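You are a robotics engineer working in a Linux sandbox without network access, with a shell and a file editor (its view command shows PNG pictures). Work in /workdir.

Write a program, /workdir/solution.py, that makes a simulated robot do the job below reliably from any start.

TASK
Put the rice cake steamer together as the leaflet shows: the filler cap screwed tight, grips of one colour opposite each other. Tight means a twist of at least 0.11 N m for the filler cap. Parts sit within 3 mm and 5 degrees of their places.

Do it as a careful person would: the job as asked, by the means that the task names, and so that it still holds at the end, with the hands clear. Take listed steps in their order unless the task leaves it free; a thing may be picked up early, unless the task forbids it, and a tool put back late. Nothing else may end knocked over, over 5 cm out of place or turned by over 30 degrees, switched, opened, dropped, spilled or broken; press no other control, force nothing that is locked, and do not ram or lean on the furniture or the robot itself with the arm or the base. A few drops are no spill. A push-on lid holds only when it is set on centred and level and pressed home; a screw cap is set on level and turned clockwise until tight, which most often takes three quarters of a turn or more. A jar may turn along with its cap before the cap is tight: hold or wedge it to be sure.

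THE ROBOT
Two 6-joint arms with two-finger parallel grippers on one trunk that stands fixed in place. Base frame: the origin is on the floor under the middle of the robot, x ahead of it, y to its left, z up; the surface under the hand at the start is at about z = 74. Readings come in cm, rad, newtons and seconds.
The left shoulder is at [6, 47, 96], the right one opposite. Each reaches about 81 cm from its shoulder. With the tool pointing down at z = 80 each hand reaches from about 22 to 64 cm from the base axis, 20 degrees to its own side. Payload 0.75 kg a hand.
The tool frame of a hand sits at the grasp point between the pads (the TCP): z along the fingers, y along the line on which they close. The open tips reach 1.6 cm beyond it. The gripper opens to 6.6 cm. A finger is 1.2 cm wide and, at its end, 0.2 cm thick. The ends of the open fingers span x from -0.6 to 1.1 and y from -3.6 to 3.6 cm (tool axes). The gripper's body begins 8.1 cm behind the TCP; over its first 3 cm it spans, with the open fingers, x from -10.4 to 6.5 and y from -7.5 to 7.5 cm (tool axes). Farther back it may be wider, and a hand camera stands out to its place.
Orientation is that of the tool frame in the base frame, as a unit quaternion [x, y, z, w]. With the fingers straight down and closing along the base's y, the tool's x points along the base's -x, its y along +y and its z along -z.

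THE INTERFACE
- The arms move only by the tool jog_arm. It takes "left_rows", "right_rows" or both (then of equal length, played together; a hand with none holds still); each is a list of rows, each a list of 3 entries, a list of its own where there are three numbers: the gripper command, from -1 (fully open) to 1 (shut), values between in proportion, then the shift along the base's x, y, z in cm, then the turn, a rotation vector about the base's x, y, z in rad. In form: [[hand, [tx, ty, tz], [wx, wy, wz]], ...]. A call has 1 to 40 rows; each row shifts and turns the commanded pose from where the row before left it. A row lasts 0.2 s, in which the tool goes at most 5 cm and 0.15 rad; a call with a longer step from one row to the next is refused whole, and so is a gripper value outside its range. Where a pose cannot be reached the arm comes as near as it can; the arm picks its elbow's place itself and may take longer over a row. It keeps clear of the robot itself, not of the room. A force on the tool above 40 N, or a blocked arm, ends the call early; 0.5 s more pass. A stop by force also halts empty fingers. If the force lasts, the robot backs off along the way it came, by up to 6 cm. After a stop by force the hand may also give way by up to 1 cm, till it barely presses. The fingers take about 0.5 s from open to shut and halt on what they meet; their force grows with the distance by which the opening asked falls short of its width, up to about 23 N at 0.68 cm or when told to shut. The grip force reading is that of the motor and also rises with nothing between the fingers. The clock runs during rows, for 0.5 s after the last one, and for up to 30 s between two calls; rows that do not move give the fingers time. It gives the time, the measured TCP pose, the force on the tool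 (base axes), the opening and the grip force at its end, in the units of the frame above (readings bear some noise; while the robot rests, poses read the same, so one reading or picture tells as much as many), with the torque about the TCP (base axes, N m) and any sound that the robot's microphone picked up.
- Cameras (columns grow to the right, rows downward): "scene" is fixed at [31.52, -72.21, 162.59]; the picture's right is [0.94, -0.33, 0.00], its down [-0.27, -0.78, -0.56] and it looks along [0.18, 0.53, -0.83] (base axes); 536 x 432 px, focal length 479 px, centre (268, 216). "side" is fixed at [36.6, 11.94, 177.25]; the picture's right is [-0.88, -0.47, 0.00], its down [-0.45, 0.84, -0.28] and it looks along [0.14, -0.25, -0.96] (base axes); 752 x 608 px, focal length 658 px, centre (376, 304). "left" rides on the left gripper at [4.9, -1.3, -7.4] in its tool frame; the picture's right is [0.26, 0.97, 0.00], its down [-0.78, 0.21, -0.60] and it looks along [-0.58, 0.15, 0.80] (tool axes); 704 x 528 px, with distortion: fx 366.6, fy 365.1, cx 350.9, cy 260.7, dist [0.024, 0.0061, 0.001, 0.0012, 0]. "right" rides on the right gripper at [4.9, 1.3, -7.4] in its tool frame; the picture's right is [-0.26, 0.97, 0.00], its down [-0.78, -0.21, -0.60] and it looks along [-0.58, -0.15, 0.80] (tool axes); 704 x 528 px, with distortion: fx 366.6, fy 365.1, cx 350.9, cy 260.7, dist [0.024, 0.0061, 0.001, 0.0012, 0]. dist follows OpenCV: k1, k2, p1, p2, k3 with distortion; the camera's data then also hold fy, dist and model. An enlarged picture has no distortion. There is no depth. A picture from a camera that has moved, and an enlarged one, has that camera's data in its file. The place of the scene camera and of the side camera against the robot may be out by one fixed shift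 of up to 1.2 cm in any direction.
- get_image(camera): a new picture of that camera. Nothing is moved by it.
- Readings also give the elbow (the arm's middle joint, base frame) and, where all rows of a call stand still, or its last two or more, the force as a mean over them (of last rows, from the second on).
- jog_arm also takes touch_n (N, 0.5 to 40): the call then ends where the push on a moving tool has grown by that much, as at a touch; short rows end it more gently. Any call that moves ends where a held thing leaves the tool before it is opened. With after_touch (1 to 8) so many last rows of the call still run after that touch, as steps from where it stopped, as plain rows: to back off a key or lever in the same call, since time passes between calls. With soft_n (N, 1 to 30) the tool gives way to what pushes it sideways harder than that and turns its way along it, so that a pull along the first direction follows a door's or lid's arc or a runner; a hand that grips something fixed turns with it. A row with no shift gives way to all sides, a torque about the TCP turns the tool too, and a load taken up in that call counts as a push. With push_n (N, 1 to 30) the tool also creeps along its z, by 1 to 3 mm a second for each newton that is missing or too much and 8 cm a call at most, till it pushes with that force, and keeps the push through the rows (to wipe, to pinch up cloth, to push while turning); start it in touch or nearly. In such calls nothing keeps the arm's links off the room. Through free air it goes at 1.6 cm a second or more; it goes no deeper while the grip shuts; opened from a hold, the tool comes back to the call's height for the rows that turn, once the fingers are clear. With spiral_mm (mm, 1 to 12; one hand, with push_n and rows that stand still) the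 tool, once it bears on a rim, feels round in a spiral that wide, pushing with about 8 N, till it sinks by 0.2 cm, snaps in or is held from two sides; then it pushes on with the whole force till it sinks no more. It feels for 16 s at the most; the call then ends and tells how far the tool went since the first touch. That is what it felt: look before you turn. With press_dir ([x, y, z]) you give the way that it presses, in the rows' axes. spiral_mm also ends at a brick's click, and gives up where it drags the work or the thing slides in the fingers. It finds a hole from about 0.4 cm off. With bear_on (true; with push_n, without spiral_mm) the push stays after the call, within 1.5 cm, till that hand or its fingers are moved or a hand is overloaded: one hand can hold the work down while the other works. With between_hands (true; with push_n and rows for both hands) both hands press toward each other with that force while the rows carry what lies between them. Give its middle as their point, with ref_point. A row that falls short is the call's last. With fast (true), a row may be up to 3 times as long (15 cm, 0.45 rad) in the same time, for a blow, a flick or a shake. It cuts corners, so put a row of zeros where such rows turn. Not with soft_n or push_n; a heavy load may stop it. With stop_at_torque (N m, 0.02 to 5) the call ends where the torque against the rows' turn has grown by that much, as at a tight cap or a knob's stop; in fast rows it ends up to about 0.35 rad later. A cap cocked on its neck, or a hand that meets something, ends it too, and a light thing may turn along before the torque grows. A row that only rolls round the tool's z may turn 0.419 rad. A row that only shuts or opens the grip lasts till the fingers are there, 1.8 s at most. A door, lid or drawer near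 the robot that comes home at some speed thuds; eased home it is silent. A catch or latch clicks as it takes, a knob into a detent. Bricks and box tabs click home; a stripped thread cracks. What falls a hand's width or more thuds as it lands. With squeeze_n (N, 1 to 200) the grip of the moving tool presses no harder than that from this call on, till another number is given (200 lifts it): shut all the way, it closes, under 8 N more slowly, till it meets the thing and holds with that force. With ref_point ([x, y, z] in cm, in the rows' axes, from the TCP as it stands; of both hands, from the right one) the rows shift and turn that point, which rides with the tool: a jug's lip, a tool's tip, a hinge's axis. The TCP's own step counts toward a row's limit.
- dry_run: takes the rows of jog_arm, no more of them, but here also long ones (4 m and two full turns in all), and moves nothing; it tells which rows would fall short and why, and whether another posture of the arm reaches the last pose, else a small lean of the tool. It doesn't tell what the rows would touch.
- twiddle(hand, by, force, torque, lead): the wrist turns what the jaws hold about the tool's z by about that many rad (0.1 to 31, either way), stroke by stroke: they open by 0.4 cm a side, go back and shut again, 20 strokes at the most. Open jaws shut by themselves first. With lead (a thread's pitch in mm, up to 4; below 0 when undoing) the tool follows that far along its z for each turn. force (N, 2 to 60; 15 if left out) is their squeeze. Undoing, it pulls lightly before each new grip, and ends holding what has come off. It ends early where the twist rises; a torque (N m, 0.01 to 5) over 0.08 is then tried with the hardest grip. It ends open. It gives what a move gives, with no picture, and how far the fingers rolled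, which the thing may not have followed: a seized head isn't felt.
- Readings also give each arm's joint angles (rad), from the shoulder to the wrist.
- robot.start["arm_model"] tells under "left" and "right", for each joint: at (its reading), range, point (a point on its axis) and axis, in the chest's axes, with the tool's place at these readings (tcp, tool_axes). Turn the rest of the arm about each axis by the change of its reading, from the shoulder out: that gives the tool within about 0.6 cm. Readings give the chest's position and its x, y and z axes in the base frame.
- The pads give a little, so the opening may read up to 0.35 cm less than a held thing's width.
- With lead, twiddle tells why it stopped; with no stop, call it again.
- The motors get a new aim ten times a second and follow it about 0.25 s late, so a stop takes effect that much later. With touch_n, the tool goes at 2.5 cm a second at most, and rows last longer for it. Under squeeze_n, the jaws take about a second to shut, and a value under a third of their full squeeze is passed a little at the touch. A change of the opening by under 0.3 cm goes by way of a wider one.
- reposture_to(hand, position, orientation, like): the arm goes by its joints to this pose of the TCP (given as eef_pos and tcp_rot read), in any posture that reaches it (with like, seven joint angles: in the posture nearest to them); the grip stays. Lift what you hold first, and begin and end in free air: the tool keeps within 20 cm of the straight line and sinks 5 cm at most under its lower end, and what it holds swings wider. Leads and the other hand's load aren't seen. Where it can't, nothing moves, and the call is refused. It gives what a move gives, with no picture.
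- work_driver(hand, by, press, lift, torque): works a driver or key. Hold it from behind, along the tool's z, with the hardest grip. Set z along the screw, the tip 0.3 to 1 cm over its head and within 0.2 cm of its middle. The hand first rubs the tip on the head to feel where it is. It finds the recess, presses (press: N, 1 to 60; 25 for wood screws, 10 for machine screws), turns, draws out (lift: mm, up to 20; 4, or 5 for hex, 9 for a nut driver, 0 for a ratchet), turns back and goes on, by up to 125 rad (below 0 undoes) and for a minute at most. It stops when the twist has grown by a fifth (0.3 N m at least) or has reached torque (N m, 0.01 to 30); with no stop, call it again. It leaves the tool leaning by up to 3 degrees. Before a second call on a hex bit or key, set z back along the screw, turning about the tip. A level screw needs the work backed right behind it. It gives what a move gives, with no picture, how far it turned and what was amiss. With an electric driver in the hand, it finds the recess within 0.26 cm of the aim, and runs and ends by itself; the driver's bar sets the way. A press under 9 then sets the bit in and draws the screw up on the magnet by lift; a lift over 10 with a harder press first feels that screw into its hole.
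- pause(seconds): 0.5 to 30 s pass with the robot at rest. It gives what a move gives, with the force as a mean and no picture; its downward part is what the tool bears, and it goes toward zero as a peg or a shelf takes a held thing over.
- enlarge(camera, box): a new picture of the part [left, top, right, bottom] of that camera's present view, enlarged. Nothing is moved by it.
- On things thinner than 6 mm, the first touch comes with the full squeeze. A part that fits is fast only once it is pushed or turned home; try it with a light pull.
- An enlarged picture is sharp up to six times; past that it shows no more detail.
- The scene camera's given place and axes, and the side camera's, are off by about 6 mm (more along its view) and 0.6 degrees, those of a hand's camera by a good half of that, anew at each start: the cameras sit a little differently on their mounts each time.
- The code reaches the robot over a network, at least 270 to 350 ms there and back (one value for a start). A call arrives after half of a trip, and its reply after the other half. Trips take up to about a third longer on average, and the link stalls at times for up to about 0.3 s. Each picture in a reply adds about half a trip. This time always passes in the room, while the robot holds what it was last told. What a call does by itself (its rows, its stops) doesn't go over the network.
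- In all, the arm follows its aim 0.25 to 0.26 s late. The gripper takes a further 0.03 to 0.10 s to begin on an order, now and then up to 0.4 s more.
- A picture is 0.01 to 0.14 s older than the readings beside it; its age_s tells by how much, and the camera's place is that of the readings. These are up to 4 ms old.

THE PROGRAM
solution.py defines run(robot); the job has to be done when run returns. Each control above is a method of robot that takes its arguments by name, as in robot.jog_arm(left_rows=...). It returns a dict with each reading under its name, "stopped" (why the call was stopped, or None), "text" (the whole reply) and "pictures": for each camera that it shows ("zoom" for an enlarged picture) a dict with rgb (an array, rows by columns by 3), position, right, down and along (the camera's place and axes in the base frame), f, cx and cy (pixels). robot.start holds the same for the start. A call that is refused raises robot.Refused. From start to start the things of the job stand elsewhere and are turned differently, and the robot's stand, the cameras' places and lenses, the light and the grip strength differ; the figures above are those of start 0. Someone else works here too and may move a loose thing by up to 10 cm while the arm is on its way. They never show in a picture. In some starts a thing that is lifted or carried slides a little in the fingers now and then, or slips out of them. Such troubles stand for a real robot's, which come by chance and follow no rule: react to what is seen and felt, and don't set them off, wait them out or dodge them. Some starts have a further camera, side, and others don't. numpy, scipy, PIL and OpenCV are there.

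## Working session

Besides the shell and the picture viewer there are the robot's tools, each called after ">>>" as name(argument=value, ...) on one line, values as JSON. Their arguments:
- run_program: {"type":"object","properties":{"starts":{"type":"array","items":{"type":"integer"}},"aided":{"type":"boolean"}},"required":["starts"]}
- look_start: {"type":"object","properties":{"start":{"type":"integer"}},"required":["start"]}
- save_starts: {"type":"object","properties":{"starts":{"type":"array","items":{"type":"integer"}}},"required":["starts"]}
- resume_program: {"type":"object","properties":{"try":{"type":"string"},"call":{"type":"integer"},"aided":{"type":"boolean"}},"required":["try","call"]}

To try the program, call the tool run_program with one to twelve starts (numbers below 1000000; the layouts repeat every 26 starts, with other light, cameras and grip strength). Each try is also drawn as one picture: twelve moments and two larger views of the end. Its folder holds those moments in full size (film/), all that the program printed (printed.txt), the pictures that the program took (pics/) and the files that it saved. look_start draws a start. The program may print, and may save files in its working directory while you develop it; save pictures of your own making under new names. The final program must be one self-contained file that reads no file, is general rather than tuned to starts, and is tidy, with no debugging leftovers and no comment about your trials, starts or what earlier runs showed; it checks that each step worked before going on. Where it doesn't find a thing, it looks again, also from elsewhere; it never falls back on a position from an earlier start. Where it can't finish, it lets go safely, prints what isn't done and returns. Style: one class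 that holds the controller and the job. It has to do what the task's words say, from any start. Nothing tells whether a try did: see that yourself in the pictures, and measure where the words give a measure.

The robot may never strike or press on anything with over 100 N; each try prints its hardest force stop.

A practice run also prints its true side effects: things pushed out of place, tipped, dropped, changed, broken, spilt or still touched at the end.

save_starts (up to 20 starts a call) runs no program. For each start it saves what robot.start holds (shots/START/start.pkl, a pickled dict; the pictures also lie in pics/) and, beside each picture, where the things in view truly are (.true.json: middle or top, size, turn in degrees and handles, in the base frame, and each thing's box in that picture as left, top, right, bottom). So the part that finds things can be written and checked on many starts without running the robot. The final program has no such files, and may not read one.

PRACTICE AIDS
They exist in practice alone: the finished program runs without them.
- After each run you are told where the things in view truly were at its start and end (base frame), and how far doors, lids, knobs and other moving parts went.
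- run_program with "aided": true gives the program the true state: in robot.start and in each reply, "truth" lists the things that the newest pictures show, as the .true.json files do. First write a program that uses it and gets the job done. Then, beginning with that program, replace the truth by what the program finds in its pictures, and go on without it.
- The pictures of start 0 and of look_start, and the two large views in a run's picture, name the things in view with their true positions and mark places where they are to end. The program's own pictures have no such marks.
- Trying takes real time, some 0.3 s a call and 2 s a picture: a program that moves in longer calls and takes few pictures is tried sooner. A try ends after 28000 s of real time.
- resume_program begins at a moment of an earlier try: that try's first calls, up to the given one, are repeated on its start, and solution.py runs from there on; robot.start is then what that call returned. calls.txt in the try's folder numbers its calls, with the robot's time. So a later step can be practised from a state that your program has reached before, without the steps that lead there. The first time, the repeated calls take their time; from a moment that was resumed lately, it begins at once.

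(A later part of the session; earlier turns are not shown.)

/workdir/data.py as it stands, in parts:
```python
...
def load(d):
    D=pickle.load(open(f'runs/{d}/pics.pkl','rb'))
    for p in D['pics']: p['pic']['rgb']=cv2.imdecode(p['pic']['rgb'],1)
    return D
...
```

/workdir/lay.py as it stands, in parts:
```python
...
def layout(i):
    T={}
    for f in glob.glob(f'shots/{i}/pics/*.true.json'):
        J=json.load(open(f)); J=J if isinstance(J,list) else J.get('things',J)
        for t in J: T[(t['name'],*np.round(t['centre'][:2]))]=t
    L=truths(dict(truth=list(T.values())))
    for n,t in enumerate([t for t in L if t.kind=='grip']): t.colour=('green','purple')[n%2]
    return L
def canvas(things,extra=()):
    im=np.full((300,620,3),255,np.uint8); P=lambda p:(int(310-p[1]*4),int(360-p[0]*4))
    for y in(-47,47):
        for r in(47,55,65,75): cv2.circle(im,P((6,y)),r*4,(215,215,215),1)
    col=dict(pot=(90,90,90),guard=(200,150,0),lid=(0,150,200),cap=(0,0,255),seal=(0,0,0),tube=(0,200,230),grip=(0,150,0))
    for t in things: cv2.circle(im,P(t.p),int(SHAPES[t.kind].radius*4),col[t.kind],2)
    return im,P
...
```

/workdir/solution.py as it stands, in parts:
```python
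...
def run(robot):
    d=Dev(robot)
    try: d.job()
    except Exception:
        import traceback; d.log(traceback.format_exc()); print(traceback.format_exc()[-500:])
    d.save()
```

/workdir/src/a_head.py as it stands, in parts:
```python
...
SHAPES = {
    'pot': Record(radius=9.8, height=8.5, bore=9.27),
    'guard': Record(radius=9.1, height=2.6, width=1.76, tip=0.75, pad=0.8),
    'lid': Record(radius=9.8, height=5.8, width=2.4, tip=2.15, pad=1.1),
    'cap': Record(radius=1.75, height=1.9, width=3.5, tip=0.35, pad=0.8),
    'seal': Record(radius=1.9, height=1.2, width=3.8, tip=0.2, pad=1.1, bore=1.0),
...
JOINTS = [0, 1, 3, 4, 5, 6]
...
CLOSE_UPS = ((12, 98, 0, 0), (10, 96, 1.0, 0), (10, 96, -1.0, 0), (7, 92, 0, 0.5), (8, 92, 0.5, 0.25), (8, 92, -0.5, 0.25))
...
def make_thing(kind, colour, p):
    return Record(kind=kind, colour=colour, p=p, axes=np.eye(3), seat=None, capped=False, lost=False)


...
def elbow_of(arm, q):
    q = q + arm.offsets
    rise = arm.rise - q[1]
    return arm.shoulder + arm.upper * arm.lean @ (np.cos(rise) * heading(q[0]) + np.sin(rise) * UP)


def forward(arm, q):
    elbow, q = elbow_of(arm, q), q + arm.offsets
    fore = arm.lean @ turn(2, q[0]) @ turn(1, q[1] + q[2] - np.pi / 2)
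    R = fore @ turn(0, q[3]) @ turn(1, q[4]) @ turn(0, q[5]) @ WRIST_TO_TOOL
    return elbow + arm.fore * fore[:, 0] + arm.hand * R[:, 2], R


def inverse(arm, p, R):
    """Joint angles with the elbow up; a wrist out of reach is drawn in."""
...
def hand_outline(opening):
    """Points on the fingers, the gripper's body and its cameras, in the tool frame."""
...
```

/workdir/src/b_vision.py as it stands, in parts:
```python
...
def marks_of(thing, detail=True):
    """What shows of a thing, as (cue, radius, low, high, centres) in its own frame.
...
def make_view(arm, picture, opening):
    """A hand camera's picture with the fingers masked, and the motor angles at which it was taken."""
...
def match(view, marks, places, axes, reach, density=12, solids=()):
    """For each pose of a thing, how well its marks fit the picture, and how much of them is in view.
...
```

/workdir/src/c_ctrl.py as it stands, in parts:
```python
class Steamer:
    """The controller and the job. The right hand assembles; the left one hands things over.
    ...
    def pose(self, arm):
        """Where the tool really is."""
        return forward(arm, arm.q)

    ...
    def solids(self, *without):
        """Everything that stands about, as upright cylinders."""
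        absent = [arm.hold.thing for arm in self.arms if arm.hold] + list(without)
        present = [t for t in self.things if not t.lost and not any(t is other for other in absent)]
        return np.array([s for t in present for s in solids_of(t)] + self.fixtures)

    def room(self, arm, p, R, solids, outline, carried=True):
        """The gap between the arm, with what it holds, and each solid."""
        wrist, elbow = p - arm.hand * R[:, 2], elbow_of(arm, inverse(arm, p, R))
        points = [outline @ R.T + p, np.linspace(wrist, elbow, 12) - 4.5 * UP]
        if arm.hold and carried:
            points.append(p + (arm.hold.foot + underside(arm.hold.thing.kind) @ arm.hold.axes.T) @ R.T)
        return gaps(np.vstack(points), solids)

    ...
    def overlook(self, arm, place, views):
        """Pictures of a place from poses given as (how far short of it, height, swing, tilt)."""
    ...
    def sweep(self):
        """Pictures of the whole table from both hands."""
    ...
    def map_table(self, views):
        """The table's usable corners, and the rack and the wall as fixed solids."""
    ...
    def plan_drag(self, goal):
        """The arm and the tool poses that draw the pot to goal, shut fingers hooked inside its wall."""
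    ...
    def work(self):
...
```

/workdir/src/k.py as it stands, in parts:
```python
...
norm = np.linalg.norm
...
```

```bash
cd /workdir && sed -n 381,745p src/c_ctrl.py
```

```text
                    if pose.share > 0.65 and pose.score > 0.4:
                        sightings += sightings_of(view, thing, pose.p, pose.axes)
                        shown.append((pose.share * pose.seen / norm(pose.p - view.eye), view))
            best.append(max(shown, key=lambda entry: entry[0], default=(0, None))[1])
        calibrate(self.arms, views, sightings, (0.5, 0.3, 0.15, 0.08))
        for thing, view in zip(self.things, best):
            if view:
                self.locate(view, thing, 1.2)

    def map_table(self, views):
        """The table's usable corners, and the rack and the wall as fixed solids."""
        low = np.min([t.p[:2] - SHAPES[t.kind].radius for t in self.things], 0)
        high = np.max([t.p[:2] + SHAPES[t.kind].radius for t in self.things], 0)
        x, y, _ = np.eye(3)
        along_x, along_y = np.arange(2, 24.0)[:, None] * x, np.arange(0, high[1] - low[1])[:, None] * y
        corner = np.r_[low, TABLE]
        front, right = low[0] - table_edge(views, corner, -x, along_y), low[1] - table_edge(views, corner, -y, along_x)
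        left = high[1] + table_edge(views, np.r_[low[0], high[1], TABLE], y, along_x)
        self.table = np.array([[front, right], [self.pot.p[0] + SHAPES['pot'].radius + 2, left]])
        pegs = np.array(sorted((t.p for t in self.things if t.kind == 'tube'), key=lambda p: p[1]))
        overhang = (pegs[-1] - pegs[0]) / 12
        board = np.linspace(pegs[0] - overhang, pegs[-1] + overhang, 8)
        self.fixtures = ([(p[0], p[1], -9, 3.0, TABLE + RACK_BOARD) for p in board]
                         + [(p[0], p[1], -9, 0.95, PEG_TOP) for p in pegs] + [(55, left + 500, -9, 500, 200)])

    def search(self, thing):
        """Finds a lost thing again: first around its last place, then on the whole table."""
        arm = min(self.arms, key=lambda arm: apart(thing.p, arm.shoulder))
        for scope in (16, 40, 160):
            views = list(self.overlook(arm, thing.p, OVERLOOKS)) if scope < 100 else self.sweep()
            places = self.places_for(thing.kind, np.maximum(thing.p[:2] - scope, self.table[0]),
                                     np.minimum(thing.p[:2] + scope, (84, self.table[1, 1])))
            places[:, 2] = thing.p[2]
            for place in find(views, thing, places, 1, self.solids()):
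                thing.p, thing.lost = place, False
                self.restack()
                return
            arm = self.right
        raise LookupError(f'the {thing.kind} is nowhere to be seen')

    # ------------------------------------------------------------ handling

    def held_pose(self, arm, foot, azimuth):
        """The tool pose that has the held part upright with its foot at foot."""
        R = orient(azimuth, arm.hold.tilt)
        R = rot(np.cross(R @ arm.hold.axes[:, 2], UP)) @ R
        return foot - R @ arm.hold.foot, R

    def lose_hold(self, arm):
        thing, (p, R) = arm.hold.thing, self.pose(arm)
        thing.p, thing.lost = np.r_[(p + R @ arm.hold.foot)[:2], TABLE], True
        arm.hold = None
        raise RuntimeError(f'the {thing.kind} has left the fingers')

    def check_hold(self, arm):
        """Measures how the part sits in the fingers. Gives the picture, with the part masked."""
        view, hold = self.look(arm), arm.hold
        pose = measure_held(view, hold.thing, hold)
        hold.sure = pose.share > 0.45
        if hold.sure:
            hold.foot, hold.axes = view.R.T @ (pose.p - view.p), view.R.T @ pose.axes
        shape = SHAPES[hold.thing.kind]
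        outline = np.vstack([ring(shape.radius, z, 24) for z in (0, shape.height if shape.radius < 5 else 1)])
        cover(view, project(view, view.p + (hold.foot + outline @ hold.axes.T) @ view.R.T), 4)
        return view

    def pick(self, thing, plan):
        arm, shape = plan.arm, SHAPES[thing.kind]
        above = shape.height - shape.tip + 1.2 if thing.kind != 'lid' else 2.5
        p, R = self.grasp_pose(thing.kind, thing.p, plan.azimuth, plan.tilt)
        arm.grip = -1.0
        self.travel(arm, within_reach(arm, p + (above + 3) * UP - 3 * R[:, 2], R), R)
        self.confirm(arm, thing, 3.0)
        if apart(p, self.grasp_pose(thing.kind, thing.p, plan.azimuth, plan.tilt)[0]) > 1.2:
            raise RuntimeError(f'the {thing.kind} has moved')
        arm.grip = 1 - 2 * self.ajar(thing.kind) / FULL_OPENING
        self.glide(arm, self.grasp_pose(thing.kind, thing.p + above * UP, plan.azimuth, plan.tilt)[0], R, 1.2)
        self.confirm(arm, thing, 0.8)
        p = self.grasp_pose(thing.kind, thing.p, plan.azimuth, plan.tilt)[0]
        self.glide(arm, p + 0.7 * UP, R, 0.8)
        reached = self.steer(arm, 0 * UP, p, 0.45)
        if reached:
            self.set_fingers(arm, 0)
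        if not reached or not -0.45 < self.opening(arm) - shape.width < (1.1 if thing.kind == 'lid' else 0.25):
            thing.lost = True
            raise RuntimeError(f'the fingers missed the {thing.kind}')
        p, R = self.pose(arm)
        foot = R.T @ (thing.p - p)
        arm.hold = Record(thing=thing, tilt=plan.tilt, foot=foot * [1, 0, 1], axes=R.T @ thing.axes, sure=False)
        self.rise(arm, 5.0 if thing.kind == 'tube' else 2.5, 0.7)
        self.check_hold(arm)

    def let_go(self, arm):
        """Opens the fingers and draws them clear of the part."""
        thing, (p, R) = arm.hold.thing, self.pose(arm)
        thing.p, thing.axes = p + R @ arm.hold.foot, turn(2, bearing(R @ arm.hold.axes[:, 0]))
        arm.hold = None
        self.set_fingers(arm, self.ajar(thing.kind))

    def put_down(self, plan):
        arm, thing = plan.arm, plan.arm.hold.thing
        shape = SHAPES[thing.kind]
        self.travel(arm, *self.held_pose(arm, plan.foot + 2.5 * UP, plan.final))
        self.check_hold(arm)
        self.glide(arm, *self.held_pose(arm, plan.foot + 0.6 * UP, plan.final), 0.8)
        self.steer(arm, arm.hold.foot, plan.foot - 0.05 * UP, 0.4)
        self.let_go(arm)
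        thing.p[2] = TABLE
        self.rise(arm, min(shape.height - shape.tip, 3) + 3)
        self.confirm(arm, thing, 1.5)

    def hop(self, thing, nearer):
        plan = self.plan_hop(thing, nearer)
        if plan is None:
            raise LookupError(f'the {thing.kind} is out of reach')
        self.pick(thing, plan)
        self.put_down(plan)

    def plan_drag(self, goal):
        """The arm and the tool poses that draw the pot to goal, shut fingers hooked inside its wall."""
        shape, start, outline = SHAPES['pot'], self.pot.p, hand_outline(0.0)
        way, solids = (goal - start) / apart(goal, start), self.solids(self.pot, *self.placed())
        best = Record(cost=np.inf)
        for arm in self.arms:
            for tilt in np.radians(HOP_TILTS[:-1]):
                poses, cost = [], tilt ** 2
                for middle, slack in ((start, 1.2), (goal, 0.0)):
                    R = orient(bearing(middle + 7 * way - arm.shoulder), tilt)
                    finger = np.linspace(outline[:12], outline[36:48], 20).reshape(-1, 3) @ R.T
                    lift = shape.height - HOOK_DEPTH - finger[:, 2].min()
                    lead = (finger[finger[:, 2] + lift < shape.height] @ way).max()
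                    p = middle + (shape.bore - lead - slack) * way + lift * UP
                    cost += 0.25 * max(stretch(arm, p, R) - 56.5, 0) ** 2 + 100 * (stretch(arm, p, R) > STRETCH)
                    poses.append((p, R))
                room = min(self.room(arm, *pose, solids, outline).min() for pose in self.line(arm, *poses, 3.0))
                cost += 10 * max(1.0 - room, 0)
                if cost < best.cost:
                    best = Record(cost=cost, arm=arm, poses=poses, way=way)
        return best

    def drag(self, goal):
        plan = self.plan_drag(goal)
        arm, start = plan.arm, self.pot.p
        if not self.locate(next(self.overlook(arm, start, OVERLOOKS)), self.pot, 3.0):
            self.pot.lost = True
        if self.pot.lost or apart(self.pot.p, start) > 1.5:
            raise RuntimeError('the pot has moved')
        plan = self.plan_drag(goal)
        arm, ((p, R), end) = plan.arm, plan.poses
        arm.grip = 1.0
        self.travel(arm, within_reach(arm, p + (HOOK_DEPTH + 3) * UP, R), R)
        self.glide(arm, p, R, 0.8)
        self.glide(arm, *end, 0.9, touching=True)
        self.pot.p = goal
        self.restack()
        self.glide(arm, end[0] - 1.8 * plan.way, end[1])
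        self.rise(arm, HOOK_DEPTH + 3)
        if not self.locate(next(self.overlook(arm, goal, OVERLOOKS)), self.pot, 4.0):
            self.pot.lost = True

    # ------------------------------------------------------------ the job

    def lay_out_seats(self):
        """The leaflet's steps in order. A seat lies on a base; a part enters it so far above its foot."""
        def seat(kind, base, offset, entry, colour=None):
            return Record(kind=kind, colour=colour, base=base, offset=offset, entry=entry, part=None)

        pot, nozzle, feet = SHAPES['pot'].height, SHAPES['nozzle'].height, ring(NOZZLE_CIRCLE, LID_PLATE, 4)
        ring_height = SHAPES['seal'].height
        self.seats = [seat('guard', self.pot, LEDGE * UP, pot - LEDGE), seat('lid', self.pot, (pot - SPIGOT) * UP, SPIGOT),
                      seat('cap', self.lid, CAP_SEAT * UP, NECK_TOP - CAP_SEAT)]
        self.seats += [seat('seal', self.lid, foot, nozzle) for foot in feet]
        self.seats += [seat('tube', self.lid, foot + ring_height * UP, nozzle - ring_height) for foot in feet]
        self.seats += [seat('grip', self.lid, foot + ring_height * UP, SHAPES['tube'].height, colour)
                       for foot, colour in zip(feet, ('green', 'purple') * 2)]

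    def foot_of(self, seat):
        return seat.base.p + seat.base.axes @ seat.offset

    def placed(self):
        return [seat.part for seat in self.seats if seat.part]

    def restack(self):
        """Moves the parts that are in place along with the pot or the lid."""
        if self.seats and self.lid.seat:
            self.pot.p = np.r_[self.lid.p[:2], TABLE]
        for thing in self.placed():
            thing.p = self.foot_of(thing.seat)

    def guide_of(self, seat):
        """What a small part is lowered onto."""
        foot = self.foot_of(seat)
        if seat.kind == 'grip':
            return make_thing('mouth', None, foot)
        return make_thing('neck' if seat.kind == 'cap' else 'nozzle', None, np.r_[foot[:2], self.lid.p[2] + LID_PLATE])

    def plan_install(self, thing, seat):
        """How the right hand brings a thing to its seat, letting go as low as the hand can get."""
        tilts = (0,) if thing.kind == 'cap' else INSTALL_TILTS
        drops = (0.5, 1.5, 2.5, 3.5) if thing.kind == 'grip' else (0.0,)
        plans = [self.plan_carry(self.right, thing, [(self.foot_of(seat) + drop * UP, 0.5 * drop)], tilts,
                                 seat.entry + 1.6 - drop) for drop in drops]
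        return min(filter(None, plans), key=lambda plan: plan.cost, default=None)

    def sight_pot(self, plan):
        """Measures the pot from just above the pose in which a disc will go in."""
        arm = plan.arm
        p, R = self.grasp_pose('guard', self.pot.p + 18 * UP, plan.final, plan.tilt)
        arm.grip = -1.0
        self.travel(arm, within_reach(arm, p - 3 * heading(plan.final), R), R)
        self.confirm(arm, self.pot, 2.0)

    def sight_guide(self, arm, seat, azimuth):
        """Measures the top of the nozzle, neck or tube in one picture with the held part."""
        guide = self.guide_of(seat)
        top = guide.p + SHAPES[guide.kind].height * UP
        out, side = heading(azimuth), heading(azimuth + np.pi / 2)
        shifts = [z * UP + x * out + y * side for z in (2.5, 4, 6) for x in (1.5, 0, 3, -2) for y in (0, 3, -3)]
        poses = [self.held_pose(arm, top + shift, azimuth) for shift in shifts]
        for _ in range(2):
            p, R = self.viewpoint(arm, guide, poses)
            self.travel(arm, p, R)
            pose = measure(self.check_hold(arm), guide, 1.5, self.solids())
            if pose.score > 0.35 and pose.share > 0.6 and pose.seen > 0.5:
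                return pose.p + SHAPES[guide.kind].height * UP
            poses = [other for other in poses if apart(other[0], p) > 2.5]
        self.lid.lost = True
        raise RuntimeError(f'the {guide.kind} is not where it was')

    def enter(self, arm, seat, azimuth):
        """Brings the held part's foot just into its seat; false if it catches."""
        small = seat.base is self.lid
        if small:
            mouth = self.sight_guide(arm, seat, azimuth)
        else:
            mouth = self.foot_of(seat) + seat.entry * UP
            self.travel(arm, *self.held_pose(arm, mouth + 3 * UP, azimuth))
            self.check_hold(arm)
        self.glide(arm, *self.held_pose(arm, mouth + 2.1 * UP, azimuth), 0.8)
        self.glide(arm, *self.held_pose(arm, mouth + 1.4 * UP, azimuth), 0.35)
        self.check_hold(arm)
        if not arm.hold.sure or (arm.view.R @ arm.hold.axes)[2, 2] < np.cos(0.05):
            return False
        depth = min(seat.entry, 1.1)
        if not (self.steer(arm, arm.hold.foot, mouth + 0.25 * UP, 0.3, 0.06)
                and self.steer(arm, arm.hold.foot, mouth - depth * UP, 0.45)):
            return False
        view = self.check_hold(arm)
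        return (arm.hold.sure and (view.p + view.R @ arm.hold.foot)[2] < mouth[2] - depth + 0.35
                and (view.R @ arm.hold.axes)[2, 2] > np.cos(0.1 if small else 0.035))

    def screw(self, arm):
        """Turns the held cap clockwise, pressing it on, till the twist has grown enough."""
        for _ in range(8):
            if ROLL_LIMIT - arm.q[5] < 0.3:
                self.let_go(arm)
                self.jog(arm, [(0 * UP, -0.4 * arm.aim[1][:, 2])] * 10, fast=False)
                self.set_fingers(arm, 0)
            rows = min(int((ROLL_LIMIT - arm.q[5]) / 0.08), 40)
            self.jog(arm, [(0 * UP, 0.08 * arm.aim[1][:, 2])] * rows, push_n=CAP_PUSH, stop_at_torque=TIGHT_TWIST)
            if self.state['stopped']:
                return
        raise RuntimeError('the cap does not get tight')

    def install(self, thing, seat, plan):
        arm, azimuth = plan.arm, plan.final
        if seat.base is self.pot:
            self.sight_pot(plan)
        self.pick(thing, plan)
        if thing.kind == 'cap':
            azimuth = bearing(self.lid.p - arm.shoulder) + ROLL_LIMIT - 0.15 + arm.offsets[5]
        for _ in range(4 if seat.base is self.lid else 2):
            if self.enter(arm, seat, azimuth):
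                break
            self.rise(arm, 2.5, 0.6)
        else:
            raise RuntimeError(f'the {thing.kind} does not go in')
        if thing.kind == 'cap':
            self.screw(arm)
        elif seat.entry > 1.1:
            p, R = self.pose(arm)
            foot = p + R @ arm.hold.foot
            goal = np.r_[(self.foot_of(seat) if thing.kind == 'grip' else foot)[:2], plan.foot[2]]
            self.glide(arm, p + goal - foot + 0.4 * UP, R, 0.5, touching=True)
            self.steer(arm, arm.hold.foot, goal - 0.05 * UP, 0.45)
        self.let_go(arm)
        seat.part, thing.seat = thing, seat
        self.lid.capped |= thing.kind == 'cap'
        self.restack()
        top = max(solid[4] for solid in solids_of(thing)) + (6.5 if thing.kind == 'grip' else 0)
        self.rise(arm, max(top, 83) + 3 - self.pose(arm)[0][2])
        self.check_seat(arm, seat)

    def check_seat(self, arm, seat):
        thing = seat.part
        azimuth = bearing(thing.p - arm.shoulder)
        arm.grip = -1.0
        poses = [(np.r_[(thing.p - back * heading(azimuth + swing))[:2], z], orient(azimuth + swing, tilt))
                 for z in (thing.p[2] + 13, 101) for back in (5, 9) for swing in (0, 0.6, -0.6, 1.2, -1.2) for tilt in (0.0,)]
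        self.travel(arm, *self.viewpoint(arm, thing, poses))
        view = self.look(arm)
        if thing is self.lid or self.lid.seat:
            self.locate(view, self.lid, 1.0)

    def next_seat(self):
        """The first open step; among like ones the farthest, so that no hand reaches over a tall part."""
        waiting = [seat for seat in self.seats if not seat.part]
        return max((seat for seat in waiting if seat.kind == waiting[0].kind),
                   key=lambda seat: apart(self.foot_of(seat), self.right.shoulder), default=None)

    def advance(self):
        """Does the next thing that the state of the table calls for."""
        if not self.seats:
            self.survey()
            return self.lay_out_seats()
        for thing in self.things:
            if thing.lost:
                return self.search(thing)
        if not self.lid.seat and (len(self.route) != 1 or apart(self.route[0], self.pot.p) > 2):
            self.route = self.plan_route()
            if len(self.route) > 1:
                for thing in sorted(self.things, key=lambda t: SHAPES[t.kind].radius):
                    if thing.seat is None and thing.kind not in ('pot', 'tube') and self.in_the_way(thing, *self.route[:2]):
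                        return self.hop(thing, nearer=False)
                self.drag(self.route[1])
                self.route = self.route[1:]
                return None
        seat = self.next_seat()
        loose = [t for t in self.things if t.kind == seat.kind and t.colour == seat.colour and t.seat is None]
        loose.sort(key=lambda t: apart(t.p, self.pot.p if t.kind == 'tube' else self.right.shoulder))
        for thing in loose:
            plan = self.plan_install(thing, seat)
            if plan:
                return self.install(thing, seat, plan)
        return self.hop(loose[0], nearer=True)

    def recover(self):
        """Frees both hands after a setback: what they hold goes down on the table."""
        for arm in self.arms:
            if arm.hold:
                spots = [s for s in self.free_spots(arm.hold.thing) if 28 < apart(s[0], arm.shoulder) < 72]
                solids, kind = self.solids(), arm.hold.thing.kind
                ways = [(*self.best_azimuth(arm, kind, foot, arm.hold.tilt, solids, 4.0), foot, cost) for foot, cost in spots]
                _, azimuth, foot, _ = min(ways, key=lambda way: way[0] + way[3])
                self.put_down(Record(arm=arm, foot=foot, final=azimuth))
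            elif not arm.parked:
                self.set_fingers(arm, max(self.opening(arm) + 1.5, 4.5))
                self.rise(arm, 4.0)

    def work(self):
        setbacks, upset = 0, False
        while setbacks < 25 and (not self.seats or self.next_seat()):
            try:
                if upset:
                    self.recover()
                upset = False
                self.advance()
            except (RuntimeError, self.robot.Refused) as setback:
                print(f'Setback: {setback}')
                setbacks, upset = setbacks + 1, True
            except LookupError as reason:
                print(f'Cannot go on: {reason}')
                break
        for arm in self.arms:
            self.park(arm)
```

```bash
cd /workdir && cat lay.py data.py vt.py src/dev.py dump.py mont.py; ls runs; ls shots/0 shots/0/pics
```

```text
exec(open('vt.py').read())
import json,glob,pickle
def layout(i):
    T={}
    for f in glob.glob(f'shots/{i}/pics/*.true.json'):
        J=json.load(open(f)); J=J if isinstance(J,list) else J.get('things',J)
        for t in J: T[(t['name'],*np.round(t['centre'][:2]))]=t
    L=truths(dict(truth=list(T.values())))
    for n,t in enumerate([t for t in L if t.kind=='grip']): t.colour=('green','purple')[n%2]
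    return L
def canvas(things,extra=()):
    im=np.full((300,620,3),255,np.uint8); P=lambda p:(int(310-p[1]*4),int(360-p[0]*4))
    for y in(-47,47):
        for r in(47,55,65,75): cv2.circle(im,P((6,y)),r*4,(215,215,215),1)
    col=dict(pot=(90,90,90),guard=(200,150,0),lid=(0,150,200),cap=(0,0,255),seal=(0,0,0),tube=(0,200,230),grip=(0,150,0))
    for t in things: cv2.circle(im,P(t.p),int(SHAPES[t.kind].radius*4),col[t.kind],2)
    return im,P
if __name__=='__main__':
    ims=[]
    for i in range(12):
        im,P=canvas(layout(i)); cv2.putText(im,f'{i} n={len(layout(i))}',(5,20),0,.6,(0,0,0)); ims.append(im)
    cv2.imwrite('tmp/m1.png',np.vstack([np.hstack(ims[k:k+3]) for k in range(0,12,3)]))
import pickle,cv2,numpy as np
NAMES={'steamer pot':'pot','splash guard':'guard','steamer lid':'lid','filler cap':'cap','rubber seal':'seal','bamboo tube':'tube','woven grip':'grip'}
def load(d):
    D=pickle.load(open(f'runs/{d}/pics.pkl','rb'))
    for p in D['pics']: p['pic']['rgb']=cv2.imdecode(p['pic']['rgb'],1)
    return D
SUR=[f'011_start{s}' for s in (26,27,28,30,31,33,34,36,37,38)]
exec(open('src/a_head.py').read()+open('src/b_vision.py').read()); from data import *
import time,sys
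np.set_printoptions(precision=2,suppress=True,linewidth=220)
def arms_of(D):
    A={}
    for k,v in D['arms'].items():
        if 'ideal' in v: A[k]=Record(**v); continue
        g=dict(shoulder=v['shoulder'],lean=np.eye(3),offsets=np.zeros(6),upper=v['upper'],fore=v['fore'],hand=v['hand'],rise=v['rise'])
        A[k]=Record(name=k,ideal=Record(mount=v['given_mount'],**g),balance=np.ones(3),**g); set_errors(A[k],np.zeros(17))
    return A
def balance(arm,views):
    G=level_grid((42,-45),(72,45),1.0,TABLE)[None]; arm.balance=np.ones(3)
    c=np.vstack([colours(v,project(v,G))[0] for v in views]); c=np.log(c[c[:,3]>.99,:3]+1)
    arm.balance=np.exp(np.median(c.mean(1,keepdims=True)-c,0))
def truths(p):
    return [Record(kind=NAMES[t['name']],c=np.array(t['centre']),p=np.r_[t['centre'][:2],t['foot_top_z'][0]],axes=turn(2,np.radians(t['yaw']+45*(t['name']=='steamer lid'))),capped=False,colour=None,tilt=t['tilt']) for t in p['truth']]
KINDS=[Record(kind=k,colour=c,capped=False) for k,c in(('cap',0),('seal',0),('grip','green'),('grip','purple'),('tube',0),('pot',0),('guard',0),('lid',0))]
def draw(im,view,marks,p,axes,col=(0,255,0)):
    for m in marks:
        P,_,_,s=contour(m,((view.eye-p)@axes)[None],30)
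        for u in project(view,p+P[0][s[0]]@axes.T): cv2.circle(im,tuple(np.round(u).astype(int)),0,col,-1)
def all_truth(S):
    T={}
    for p in S:
        for t in truths(p): T[(t.kind,*np.round(t.p[:2]))]=t
    return list(T.values())
def ground(s):
    w=s.view.axes@s.ray; return s.view.eye+w*(s.height-s.view.eye[2])/w[2]
def set_all(A,C):
    for k,a in A.items(): set_errors(a,C[k])
def colour_of(V,t):
    sc=[sum(np.prod(match(v,marks_of(Record(kind='grip',colour=c))[:1],t.p[None],np.eye(3),1.))for v in V) for c in('green','purple')]
    return ('green','purple')[int(np.argmax(sc))]
def anchored(A,V,G):
    def res(x):
        set_all(A,dict(zip(A,x.reshape(len(A),17)*ERROR_SPREAD)))
        for v in V: place_camera(v)
        return np.r_[np.concatenate([(ground(s)-s.true)[:2]/(s.error*norm(s.ray)+.02) for s in G]),x]
    r=optimize.least_squares(res,np.concatenate([a.errors/ERROR_SPREAD for a in A.values()]),loss='soft_l1',f_scale=1.,max_nfev=12); res(r.x)

import pickle, time
np.set_printoptions(precision=2, suppress=True, linewidth=200)
NAMES={'steamer pot':'pot','splash guard':'guard','steamer lid':'lid','filler cap':'cap','rubber seal':'seal','bamboo tube':'tube','woven grip':'grip'}
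def project0(pic,C,R,P):
    X=(P-C)@R; x=X[...,0]/X[...,2]; y=X[...,1]/X[...,2]; k1,k2,p1,p2,k3=pic['dist']; r2=x*x+y*y; k=1+r2*(k1+r2*(k2+r2*k3))
    return np.stack([(x*k+2*p1*x*y+p2*(r2+2*x*x))*pic['f']+pic['cx']-.5,(y*k+p1*(r2+2*y*y)+2*p2*x*y)*pic['fy']+pic['cy']-.5],-1)
def blobs0(rgb,size):
    g=np.log(rgb.astype(np.float32).mean(2)+10)
    bg=cv2.morphologyEx(g,cv2.MORPH_CLOSE,cv2.getStructuringElement(cv2.MORPH_ELLIPSE,(size,size)))
    m=(bg-g>.6).astype(np.uint8); n,lab,st,ce=cv2.connectedComponentsWithStats(m)
    return ce[(st[:,4]>3)&(st[:,4]>.55*st[:,2]*st[:,3])&(st[:,2]<size)]
class Dev(Steamer):
    def __init__(s,robot):
        super().__init__(robot); s.pics=[]; s.truth=robot.start['truth']; s.out=open('log.txt','w')
        for t in s.truth: s.things.append(Record(kind=NAMES[t['name']],p=np.r_[t['centre'][:2],t['foot_top_z'][0]],yaw=np.radians(t['yaw']+45),placed=False))
        T=np.array([t.p for t in s.things if t.kind=='tube']); s.rack=T[0]+(T[0]-T[1])*.3,T[-1]+(T[-1]-T[-2])*.3
        s.fixtures=[(p[0],p[1],-9,2.8,75.2) for p in np.linspace(*s.rack,12)]+[(p[0],p[1],-9,1,79) for p in T]
        s.pot,s.guard,s.lid=[[t for t in s.things if t.kind==k][0] for k in('pot','guard','lid')]
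    def log(s,*a): print(*a,file=s.out,flush=True)
    def snap(s,arm,tag):
        r=s.robot.get_image(camera=arm.name); s.truth=r['truth']; pic=r['pictures'][arm.name]
        s.pics.append(dict(tag=tag,hand=arm.name,pic=pic,q=s.motors(arm),opening=s.opening(arm),truth=s.truth,hold=arm.hold and dict(kind=arm.hold.thing.kind,foot=arm.hold.foot,axis=arm.hold.axis))); return pic
    def true_of(s,kind,p,truth=None):
        c=[t for t in truth or s.truth if NAMES[t['name']]==kind]
        if not c: return None,None
        t=min(c,key=lambda t:norm(np.array(t['centre'])-p-UP*SHAPES[kind].height/2)); return np.array(t['centre'])-UP*SHAPES[kind].height/2,t
    def note(s,tag,arm,thing):
        p,t=s.true_of(thing.kind,s.held_foot(arm) if arm.hold else thing.p,s.state.get('truth'))
        s.log('%.0f'%s.state['time_s'],tag,arm.name,thing.kind,'est',s.held_foot(arm) if arm.hold else thing.p,'true',p,t and (t['tilt'],t['yaw']),'open',s.opening(arm),'F',s.state[arm.name+'_contact_force'],s.state['stopped'],[l for l in s.state['text'].split('\n') if 'sound' in l or 'hear' in l])
    def locate(s,arm,thing):
        s.snap(arm,'locate '+thing.kind); p,t=s.true_of(thing.kind,thing.p)
        if t is None: return
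        s.log('   locate',thing.kind,p,p-thing.p,t['tilt']); thing.p=np.r_[p[:2],t['foot_top_z'][0]]; thing.yaw=np.radians(t['yaw']+45)
    def check_hold(s,arm):
        s.snap(arm,'hold '+arm.hold.thing.kind); thing=arm.hold.thing; s.note('hold',arm,thing)
        f,t=s.true_of(thing.kind,s.held_foot(arm)); p,R=s.pose(arm)
        if t and norm(f-s.held_foot(arm))<2: arm.hold.foot=R.T@(f-p)
    def follow(s,arm,path,touching=False):
        ok=super().follow(arm,path,touching); p,R=s.pose(arm)
        s.log('      move',arm.name[0],len(path),path[-1][0],'miss',p-path[-1][0],np.round(1e3*rotvec(R@path[-1][1].T)),'lag',arm.lag,'fr',arm.friction,s.state['stopped'] or ''); return ok
    def calibrate(s,arm,thing):
        az=bearing(thing.p-arm.shoulder); O=[]
        for back,z,swing,tilt in((12,97,0,0),(8,95,1.1,0),(8,95,-1.1,0),(6,91,0,.5),(7,91,.5,.25),(7,91,-.5,.25)):
            R=orient(az+swing,tilt); p=thing.p-back*heading(az); p[2]=z
            s.travel(arm,within_reach(arm,p-heading(az)*0,R)-heading(az)*1.5,R); pic=s.snap(arm,'cal'); p,R=s.reading(arm); C=p+R@arm.mount[0]; Rc=R@arm.mount[1]
            f,t=s.true_of(thing.kind,thing.p); thing.p=np.r_[f[:2],74]; a0=np.radians(t['yaw'])
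            if thing.kind=='guard': M=np.vstack([ring(r,.42,n,a0) for r,n in((2.8,8),(5,16),(7.2,24))])+thing.p; B=blobs0(pic['rgb'],21)
            else: M=np.vstack([ring(5.8,5.8,4,a0+np.pi/4),[0,0,3.07]])+thing.p; B=blobs0(pic['rgb'],55)
            uv=project0(pic,C,Rc,M); tree=cKDTree(B); sh=(B[None]-uv[:,None]).reshape(-1,2); sh=sh[norm(sh,axis=1)<80]
            if not len(sh): continue
            cur=uv+sh[np.exp(-(tree.query(uv[None]+sh[:,None])[0]/4)**2/2).sum(1).argmax()]; x=np.zeros(6); pr=lambda x:project0(pic,C+x[:3],rot(x[3:])@Rc,M)
            for th in((6,4,3,2) if len(M)>5 else (14,8,4)):
                dd,i=tree.query(cur); ok=dd<th
                if ok.sum()<4: break
                x=optimize.least_squares(lambda x:np.r_[(pr(x)-B[i])[ok].ravel(),x[:3]*.05],x,loss='soft_l1',f_scale=.5).x; cur=pr(x)
            if ok.sum()>=(20 if len(M)>5 else 4): O.append((pic,s.motors(arm),M[ok],B[i][ok]))
        pri=np.r_[.05,.03,.03,.08,.05,.05,[.35]*3,[.008]*3]; m=arm.given_mount
        def res(x):
            E=[]
            for pic,q,M,uv in O:
                p,R=forward(arm,q+x[:6]); E.append((project0(pic,p+R@(m[0]+x[6:9]),R@rot(x[9:])@m[1],M)-uv).ravel()*(5/len(M))**.5/.5)
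            return np.concatenate(E+[x/pri])
        r=optimize.least_squares(res,np.zeros(12),x_scale=pri,loss='soft_l1',f_scale=2); x=r.x
        arm.offsets=x[:6]; arm.mount=m[0]+x[6:9],rot(x[9:])@m[1]; s.log('cal',arm.name,len(O),1e3*x[:6],x[6:9],1e3*x[9:],np.sqrt(np.mean(r.fun**2)))
    def save(s):
        for p in s.pics: p['pic']=dict(p['pic'],rgb=cv2.imencode('.png',p['pic']['rgb'])[1])
        for a in s.arms: a.hold=None
        pickle.dump(dict(arms={a.name:vars(a) for a in s.arms},pics=s.pics),open('pics.pkl','wb'))
import pickle,cv2,sys,os
d=sys.argv[1]; D=pickle.load(open(d+'/pics.pkl','rb')); os.makedirs(d+'/x',exist_ok=True)
for i,p in enumerate(D['pics']):
    cv2.imwrite(f'{d}/x/{i:03d}.png',cv2.imdecode(p['pic']['rgb'],1)[...,::-1])
print(' '.join(f"{i}:{p['hand'][0]}:{p['tag'].replace(' ','_')}" for i,p in enumerate(D['pics'])))
import sys
from PIL import Image, ImageDraw
def mont(files,out,cols=3,w=None,label=True):
    ims=[Image.open(f).convert('RGB') for f in files]
    if w is None: w=ims[0].size[0]
    ims=[i.resize((w,int(i.size[1]*w/i.size[0])),Image.LANCZOS) for i in ims]
    h=max(i.size[1] for i in ims)
    rows=(len(ims)+cols-1)//cols
    M=Image.new('RGB',(w*cols,h*rows))
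    for k,i in enumerate(ims):
        if label: ImageDraw.Draw(i).text((3,3),'/'.join(files[k].split('/')[-3:]),fill=(255,255,0))
        M.paste(i,((k%cols)*w,(k//cols)*h))
    M.save(out)
if __name__=='__main__':
    mont(sys.argv[4:],sys.argv[1],int(sys.argv[2]),int(sys.argv[3]))
001_start0
003_start1
004_start2
005_start0
005_start3
005_start4
005_start5
006_start6
007_start6
008_start3
008_start6
008_start9
009_start6
009_start9
010_start3
010_start6
010_start9
011_start26
011_start27
011_start28
011_start30
011_start31
011_start33
011_start34
011_start36
011_start37
011_start38
shots/0:
pics
start.pkl

shots/0/pics:
000_left.json
000_left.png
000_left.true.json
000_right.json
000_right.png
000_right.true.json
000_scene.json
000_scene.png
000_scene.true.json
000_side.json
000_side.png
000_side.true.json
```

```bash
cd /workdir && cat > build.sh <<'EOF'
#!/bin/bash
# usage: build.sh [dev]
cd /workdir
if [ -z "$1" ]; then
  cat src/a_head.py src/b_vision.py src/c_ctrl.py > solution.py
  printf '\n\ndef run(robot):\n    Steamer(robot).work()\n' >> solution.py
else
  cat src/a_head.py src/b_vision.py src/c_ctrl.py src/dev.py > solution.py
fi
python -m py_compile solution.py && wc solution.py
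EOF
chmod +x build.sh; mv src/dev.py src_old3/dev_old.py; mv src/x?.py src/k.py src_old3/; cp solution.py src_old3/solution_x4.py
cat > mock.py <<'EOF'
exec(open('lay.py').read().split("if __name__")[0]); exec(open('src/c_ctrl.py').read())
class Robot:
    class Refused(Exception): pass
    def __init__(s,i): s.start=pickle.load(open(f'shots/{i}/start.pkl','rb'))
class Mock(Steamer):
    def __init__(s,i,verbose=False):
        super().__init__(Robot(i)); s.i=i; s.rows=0; s.pics=0; s.calls=0; s.events=[]; s.op={'left':6.6,'right':6.6}; s.verbose=verbose; s.worst=[]
    def opening(s,arm): return s.op[arm.name]
    def jog(s,arm,steps,**o):
        s.rows+=len(steps); s.calls+=1; arm.parked=False
        s.op[arm.name]=(1-arm.grip)*3.3
        if arm.grip==1 and s.want: s.op[arm.name]=SHAPES[s.want.kind].width-.1
    want=None
    def follow(s,arm,path,touching=False):
        s.jog(arm,path); S=s.solids(); O=hand_outline(s.opening(arm)); other=s.left if arm is s.right else s.right
        po,Ro=s.pose(other); Po=np.vstack([hand_outline(6.6)@Ro.T+po,np.linspace(po-other.hand*Ro[:,2],elbow_of(other,other.q),8)])
        caller=sys._getframe(1).f_code.co_name; m=9; mo=99; k=None; lim=None
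        for p,R in path:
            q=inverse(arm,p,R); r=s.room(arm,p,R,S,O)
            if r.min()<m: m=r.min(); k=S[r.argmin()]
            P=np.vstack([O@R.T+p,np.linspace(p-arm.hand*R[:,2],elbow_of(arm,q),8)])
            mo=min(mo,cKDTree(Po).query(P)[0].min())
            M=s.state['arm_model'][arm.name]; side=np.sign(M['axis'][0][2]); rg=np.sort(np.array(M['range'])[JOINTS]*np.array([side,1,1,side,1,side])[:,None],axis=1)
            bad=(q<rg[:,0]+.03)|(q>rg[:,1]-.03)
            if bad.any() or norm(forward(arm,q)[0]-p)>.05: lim=(np.flatnonzero(bad),q)
        arm.q=q
        if (caller=='travel' and m<.8) or m<-.3 and caller!='glide' or mo<6 or lim: s.events.append(f'[{s.stage} {caller} room {m:.1f} {k} other {mo:.0f} lim {lim}]')
    stage='survey'
    def steer(s,arm,offset,goal,step=.3,within=np.inf):
        p,R=s.pose(arm); n=int(abs((goal-p-R@offset)[2])/step)+1; s.calls+=n; s.rows+=2*n
        arm.q=inverse(arm,goal-R@offset,R); return True
    def look(s,arm):
        s.pics+=1; pic=dict(s.state['pictures'][arm.name]); p,R=s.pose(arm); ax=R@arm.mount[1]
        pic.update(position=p+R@arm.mount[0],right=ax[:,0],down=ax[:,1],along=ax[:,2])
        arm.view=make_view(arm,pic,s.opening(arm)); return arm.view
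    def locate(s,view,thing,within):
        seen=match(view,marks_of(thing,False),thing.p[None],thing.axes,.3,10,s.solids(thing))[1][0]
        if seen<.33: s.events.append(f'[{s.stage} {sys._getframe(1).f_code.co_name} seen {thing.kind} {seen:.2f}]')
        return True
    def check_hold(s,arm):
        g=globals(); old=g['measure_held']; g['measure_held']=lambda v,t,h:Record(p=v.p+v.R@h.foot,axes=v.R@h.axes,share=1,count=99)
        try: return super().check_hold(arm)
        finally: g['measure_held']=old
    def sight_guide(s,arm,seat,az):
        g=globals(); old=g['measure']
        def m(v,t,w,solids=(),**k):
            seen=match(v,marks_of(t),t.p[None],t.axes,.3,10,solids)[1][0]
            if seen<.8: s.events.append(f'[{s.stage} guide seen {seen:.2f}]')
            return Record(p=t.p,axes=t.axes,score=1,share=1,seen=1)
        g['measure']=m
        try: return super().sight_guide(arm,seat,az)
        finally: g['measure']=old
    def survey(s):
        g=globals(); g['white_balance']=lambda v:np.ones(3)
        s.things=[make_thing(t.kind,t.colour,t.p) for t in layout(s.i)]
        for t,u in zip(s.things,layout(s.i)): t.axes=u.axes
        s.pot,s.guard,s.lid=(next(t for t in s.things if t.kind==k) for k in('pot','guard','lid'))
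        low=np.min([t.p[:2]-SHAPES[t.kind].radius for t in s.things],0); high=np.max([t.p[:2]+SHAPES[t.kind].radius for t in s.things],0)
        e=iter([max(low[0]-38,2),max(low[1]+52,2),max(50-high[1],2)]); g['table_edge']=lambda *a:next(e)
        s.map_table([]); s.sweep()
        for arm,disc in((s.right,s.guard),(s.left,s.lid)):
            list(s.overlook(arm,disc.p,CLOSE_UPS)); list(s.overlook(arm,s.pot.p,CLOSE_UPS[:1]))
    def pick(s,thing,plan):
        s.want=thing; super().pick(thing,plan)
    def let_go(s,arm): s.want=None; super().let_go(arm)
    def screw(s,arm): s.rows+=60
    def hop(s,thing,nearer):
        s.stage='hop '+thing.kind; p=thing.p.copy(); super().hop(thing,nearer); s.events.append(f'hop:{thing.kind}{p[:2].round()}>{thing.p[:2].round()}')
    def drag(s,goal):
        s.stage='drag'; pl=s.plan_drag(goal); s.events.append(f'drag:{pl.arm.name[0]}{s.pot.p[:2].round()}>{goal[:2].round()}c{pl.cost:.1f}'); super().drag(goal)
    def install(s,thing,seat,plan):
        s.stage='in '+thing.kind
        if plan.cost>1.5 or s.verbose: s.events.append(f'in:{thing.kind} c{plan.cost:.1f} t{np.degrees(plan.tilt):.0f}')
        super().install(thing,seat,plan)
if __name__=='__main__':
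    for i in map(int,sys.argv[1:]):
        t=time.time(); m=Mock(i)
        if len(layout(i))!=16: print(i,'layout has',len(layout(i)))
        m.work(); print(f'== {i} cpu {time.time()-t:.0f} rows {m.rows} calls {m.calls} pics {m.pics} left {sum(not x.part for x in m.seats)}',' '.join(m.events),flush=True)
EOF
python mock.py 0 2>&1 | tail -30
```

```text
Cannot go on: the lid is out of reach
== 0 cpu 2 rows 791 calls 105 pics 56 left 14 [survey travel room -0.1 [ 55. 550.  -9. 500. 200.] other 66 lim None] [survey travel room -0.1 [ 55. 550.  -9. 500. 200.] other 71 lim (array([4]), array([-0.09,  0.51,  0.56, -0.1 ,  2.22, -0.54]))] [survey travel room -0.0 [ 55. 550.  -9. 500. 200.] other 41 lim None] drag:r[ 66. -18.]>[ 65. -27.]c0.1 [drag travel room -0.0 [ 55. 550.  -9. 500. 200.] other 37 lim None] drag:r[ 65. -27.]>[ 59. -35.]c0.1 hop:guard[ 75. -48.]>[ 56. -12.] in:guard c3.5 t20 hop:lid[67.  6.]>[64.  6.]
```

View /workdir/start0/pics/000_side.png

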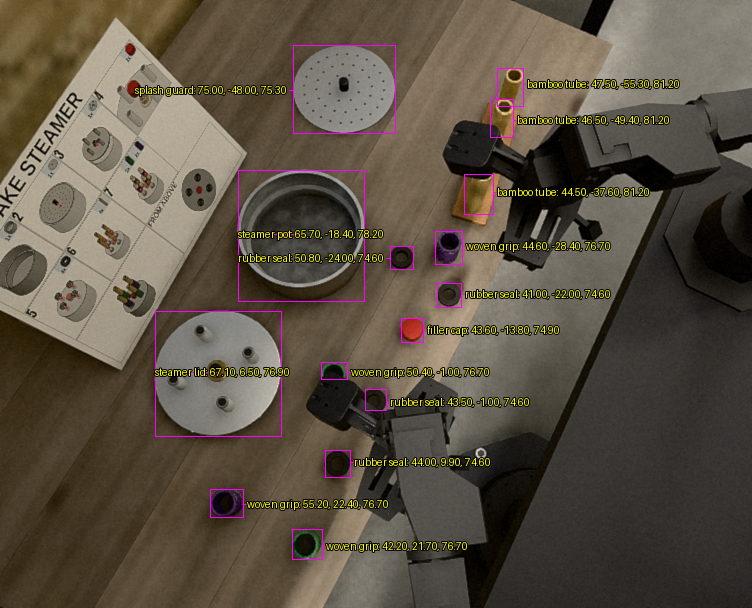

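```bash
cd /workdir && cat > lay3.py <<'EOF'
exec(open('lay.py').read().split("if __name__")[0])
ims=[]
for i in range(27):
    L=layout(i%26); im,P=canvas(L); cv2.putText(im,f'{i} n={len(L)}',(5,20),0,.6,(0,0,0)); ims.append(im[:260,40:])
cv2.imwrite('tmp/m1.png',np.vstack([np.hstack(ims[k:k+3]) for k in range(0,15,3)]))
cv2.imwrite('tmp/m2.png',np.vstack([np.hstack(ims[k:k+3]) for k in range(15,27,3)]))
EOF
python lay3.py
```

```text
(no output)
```

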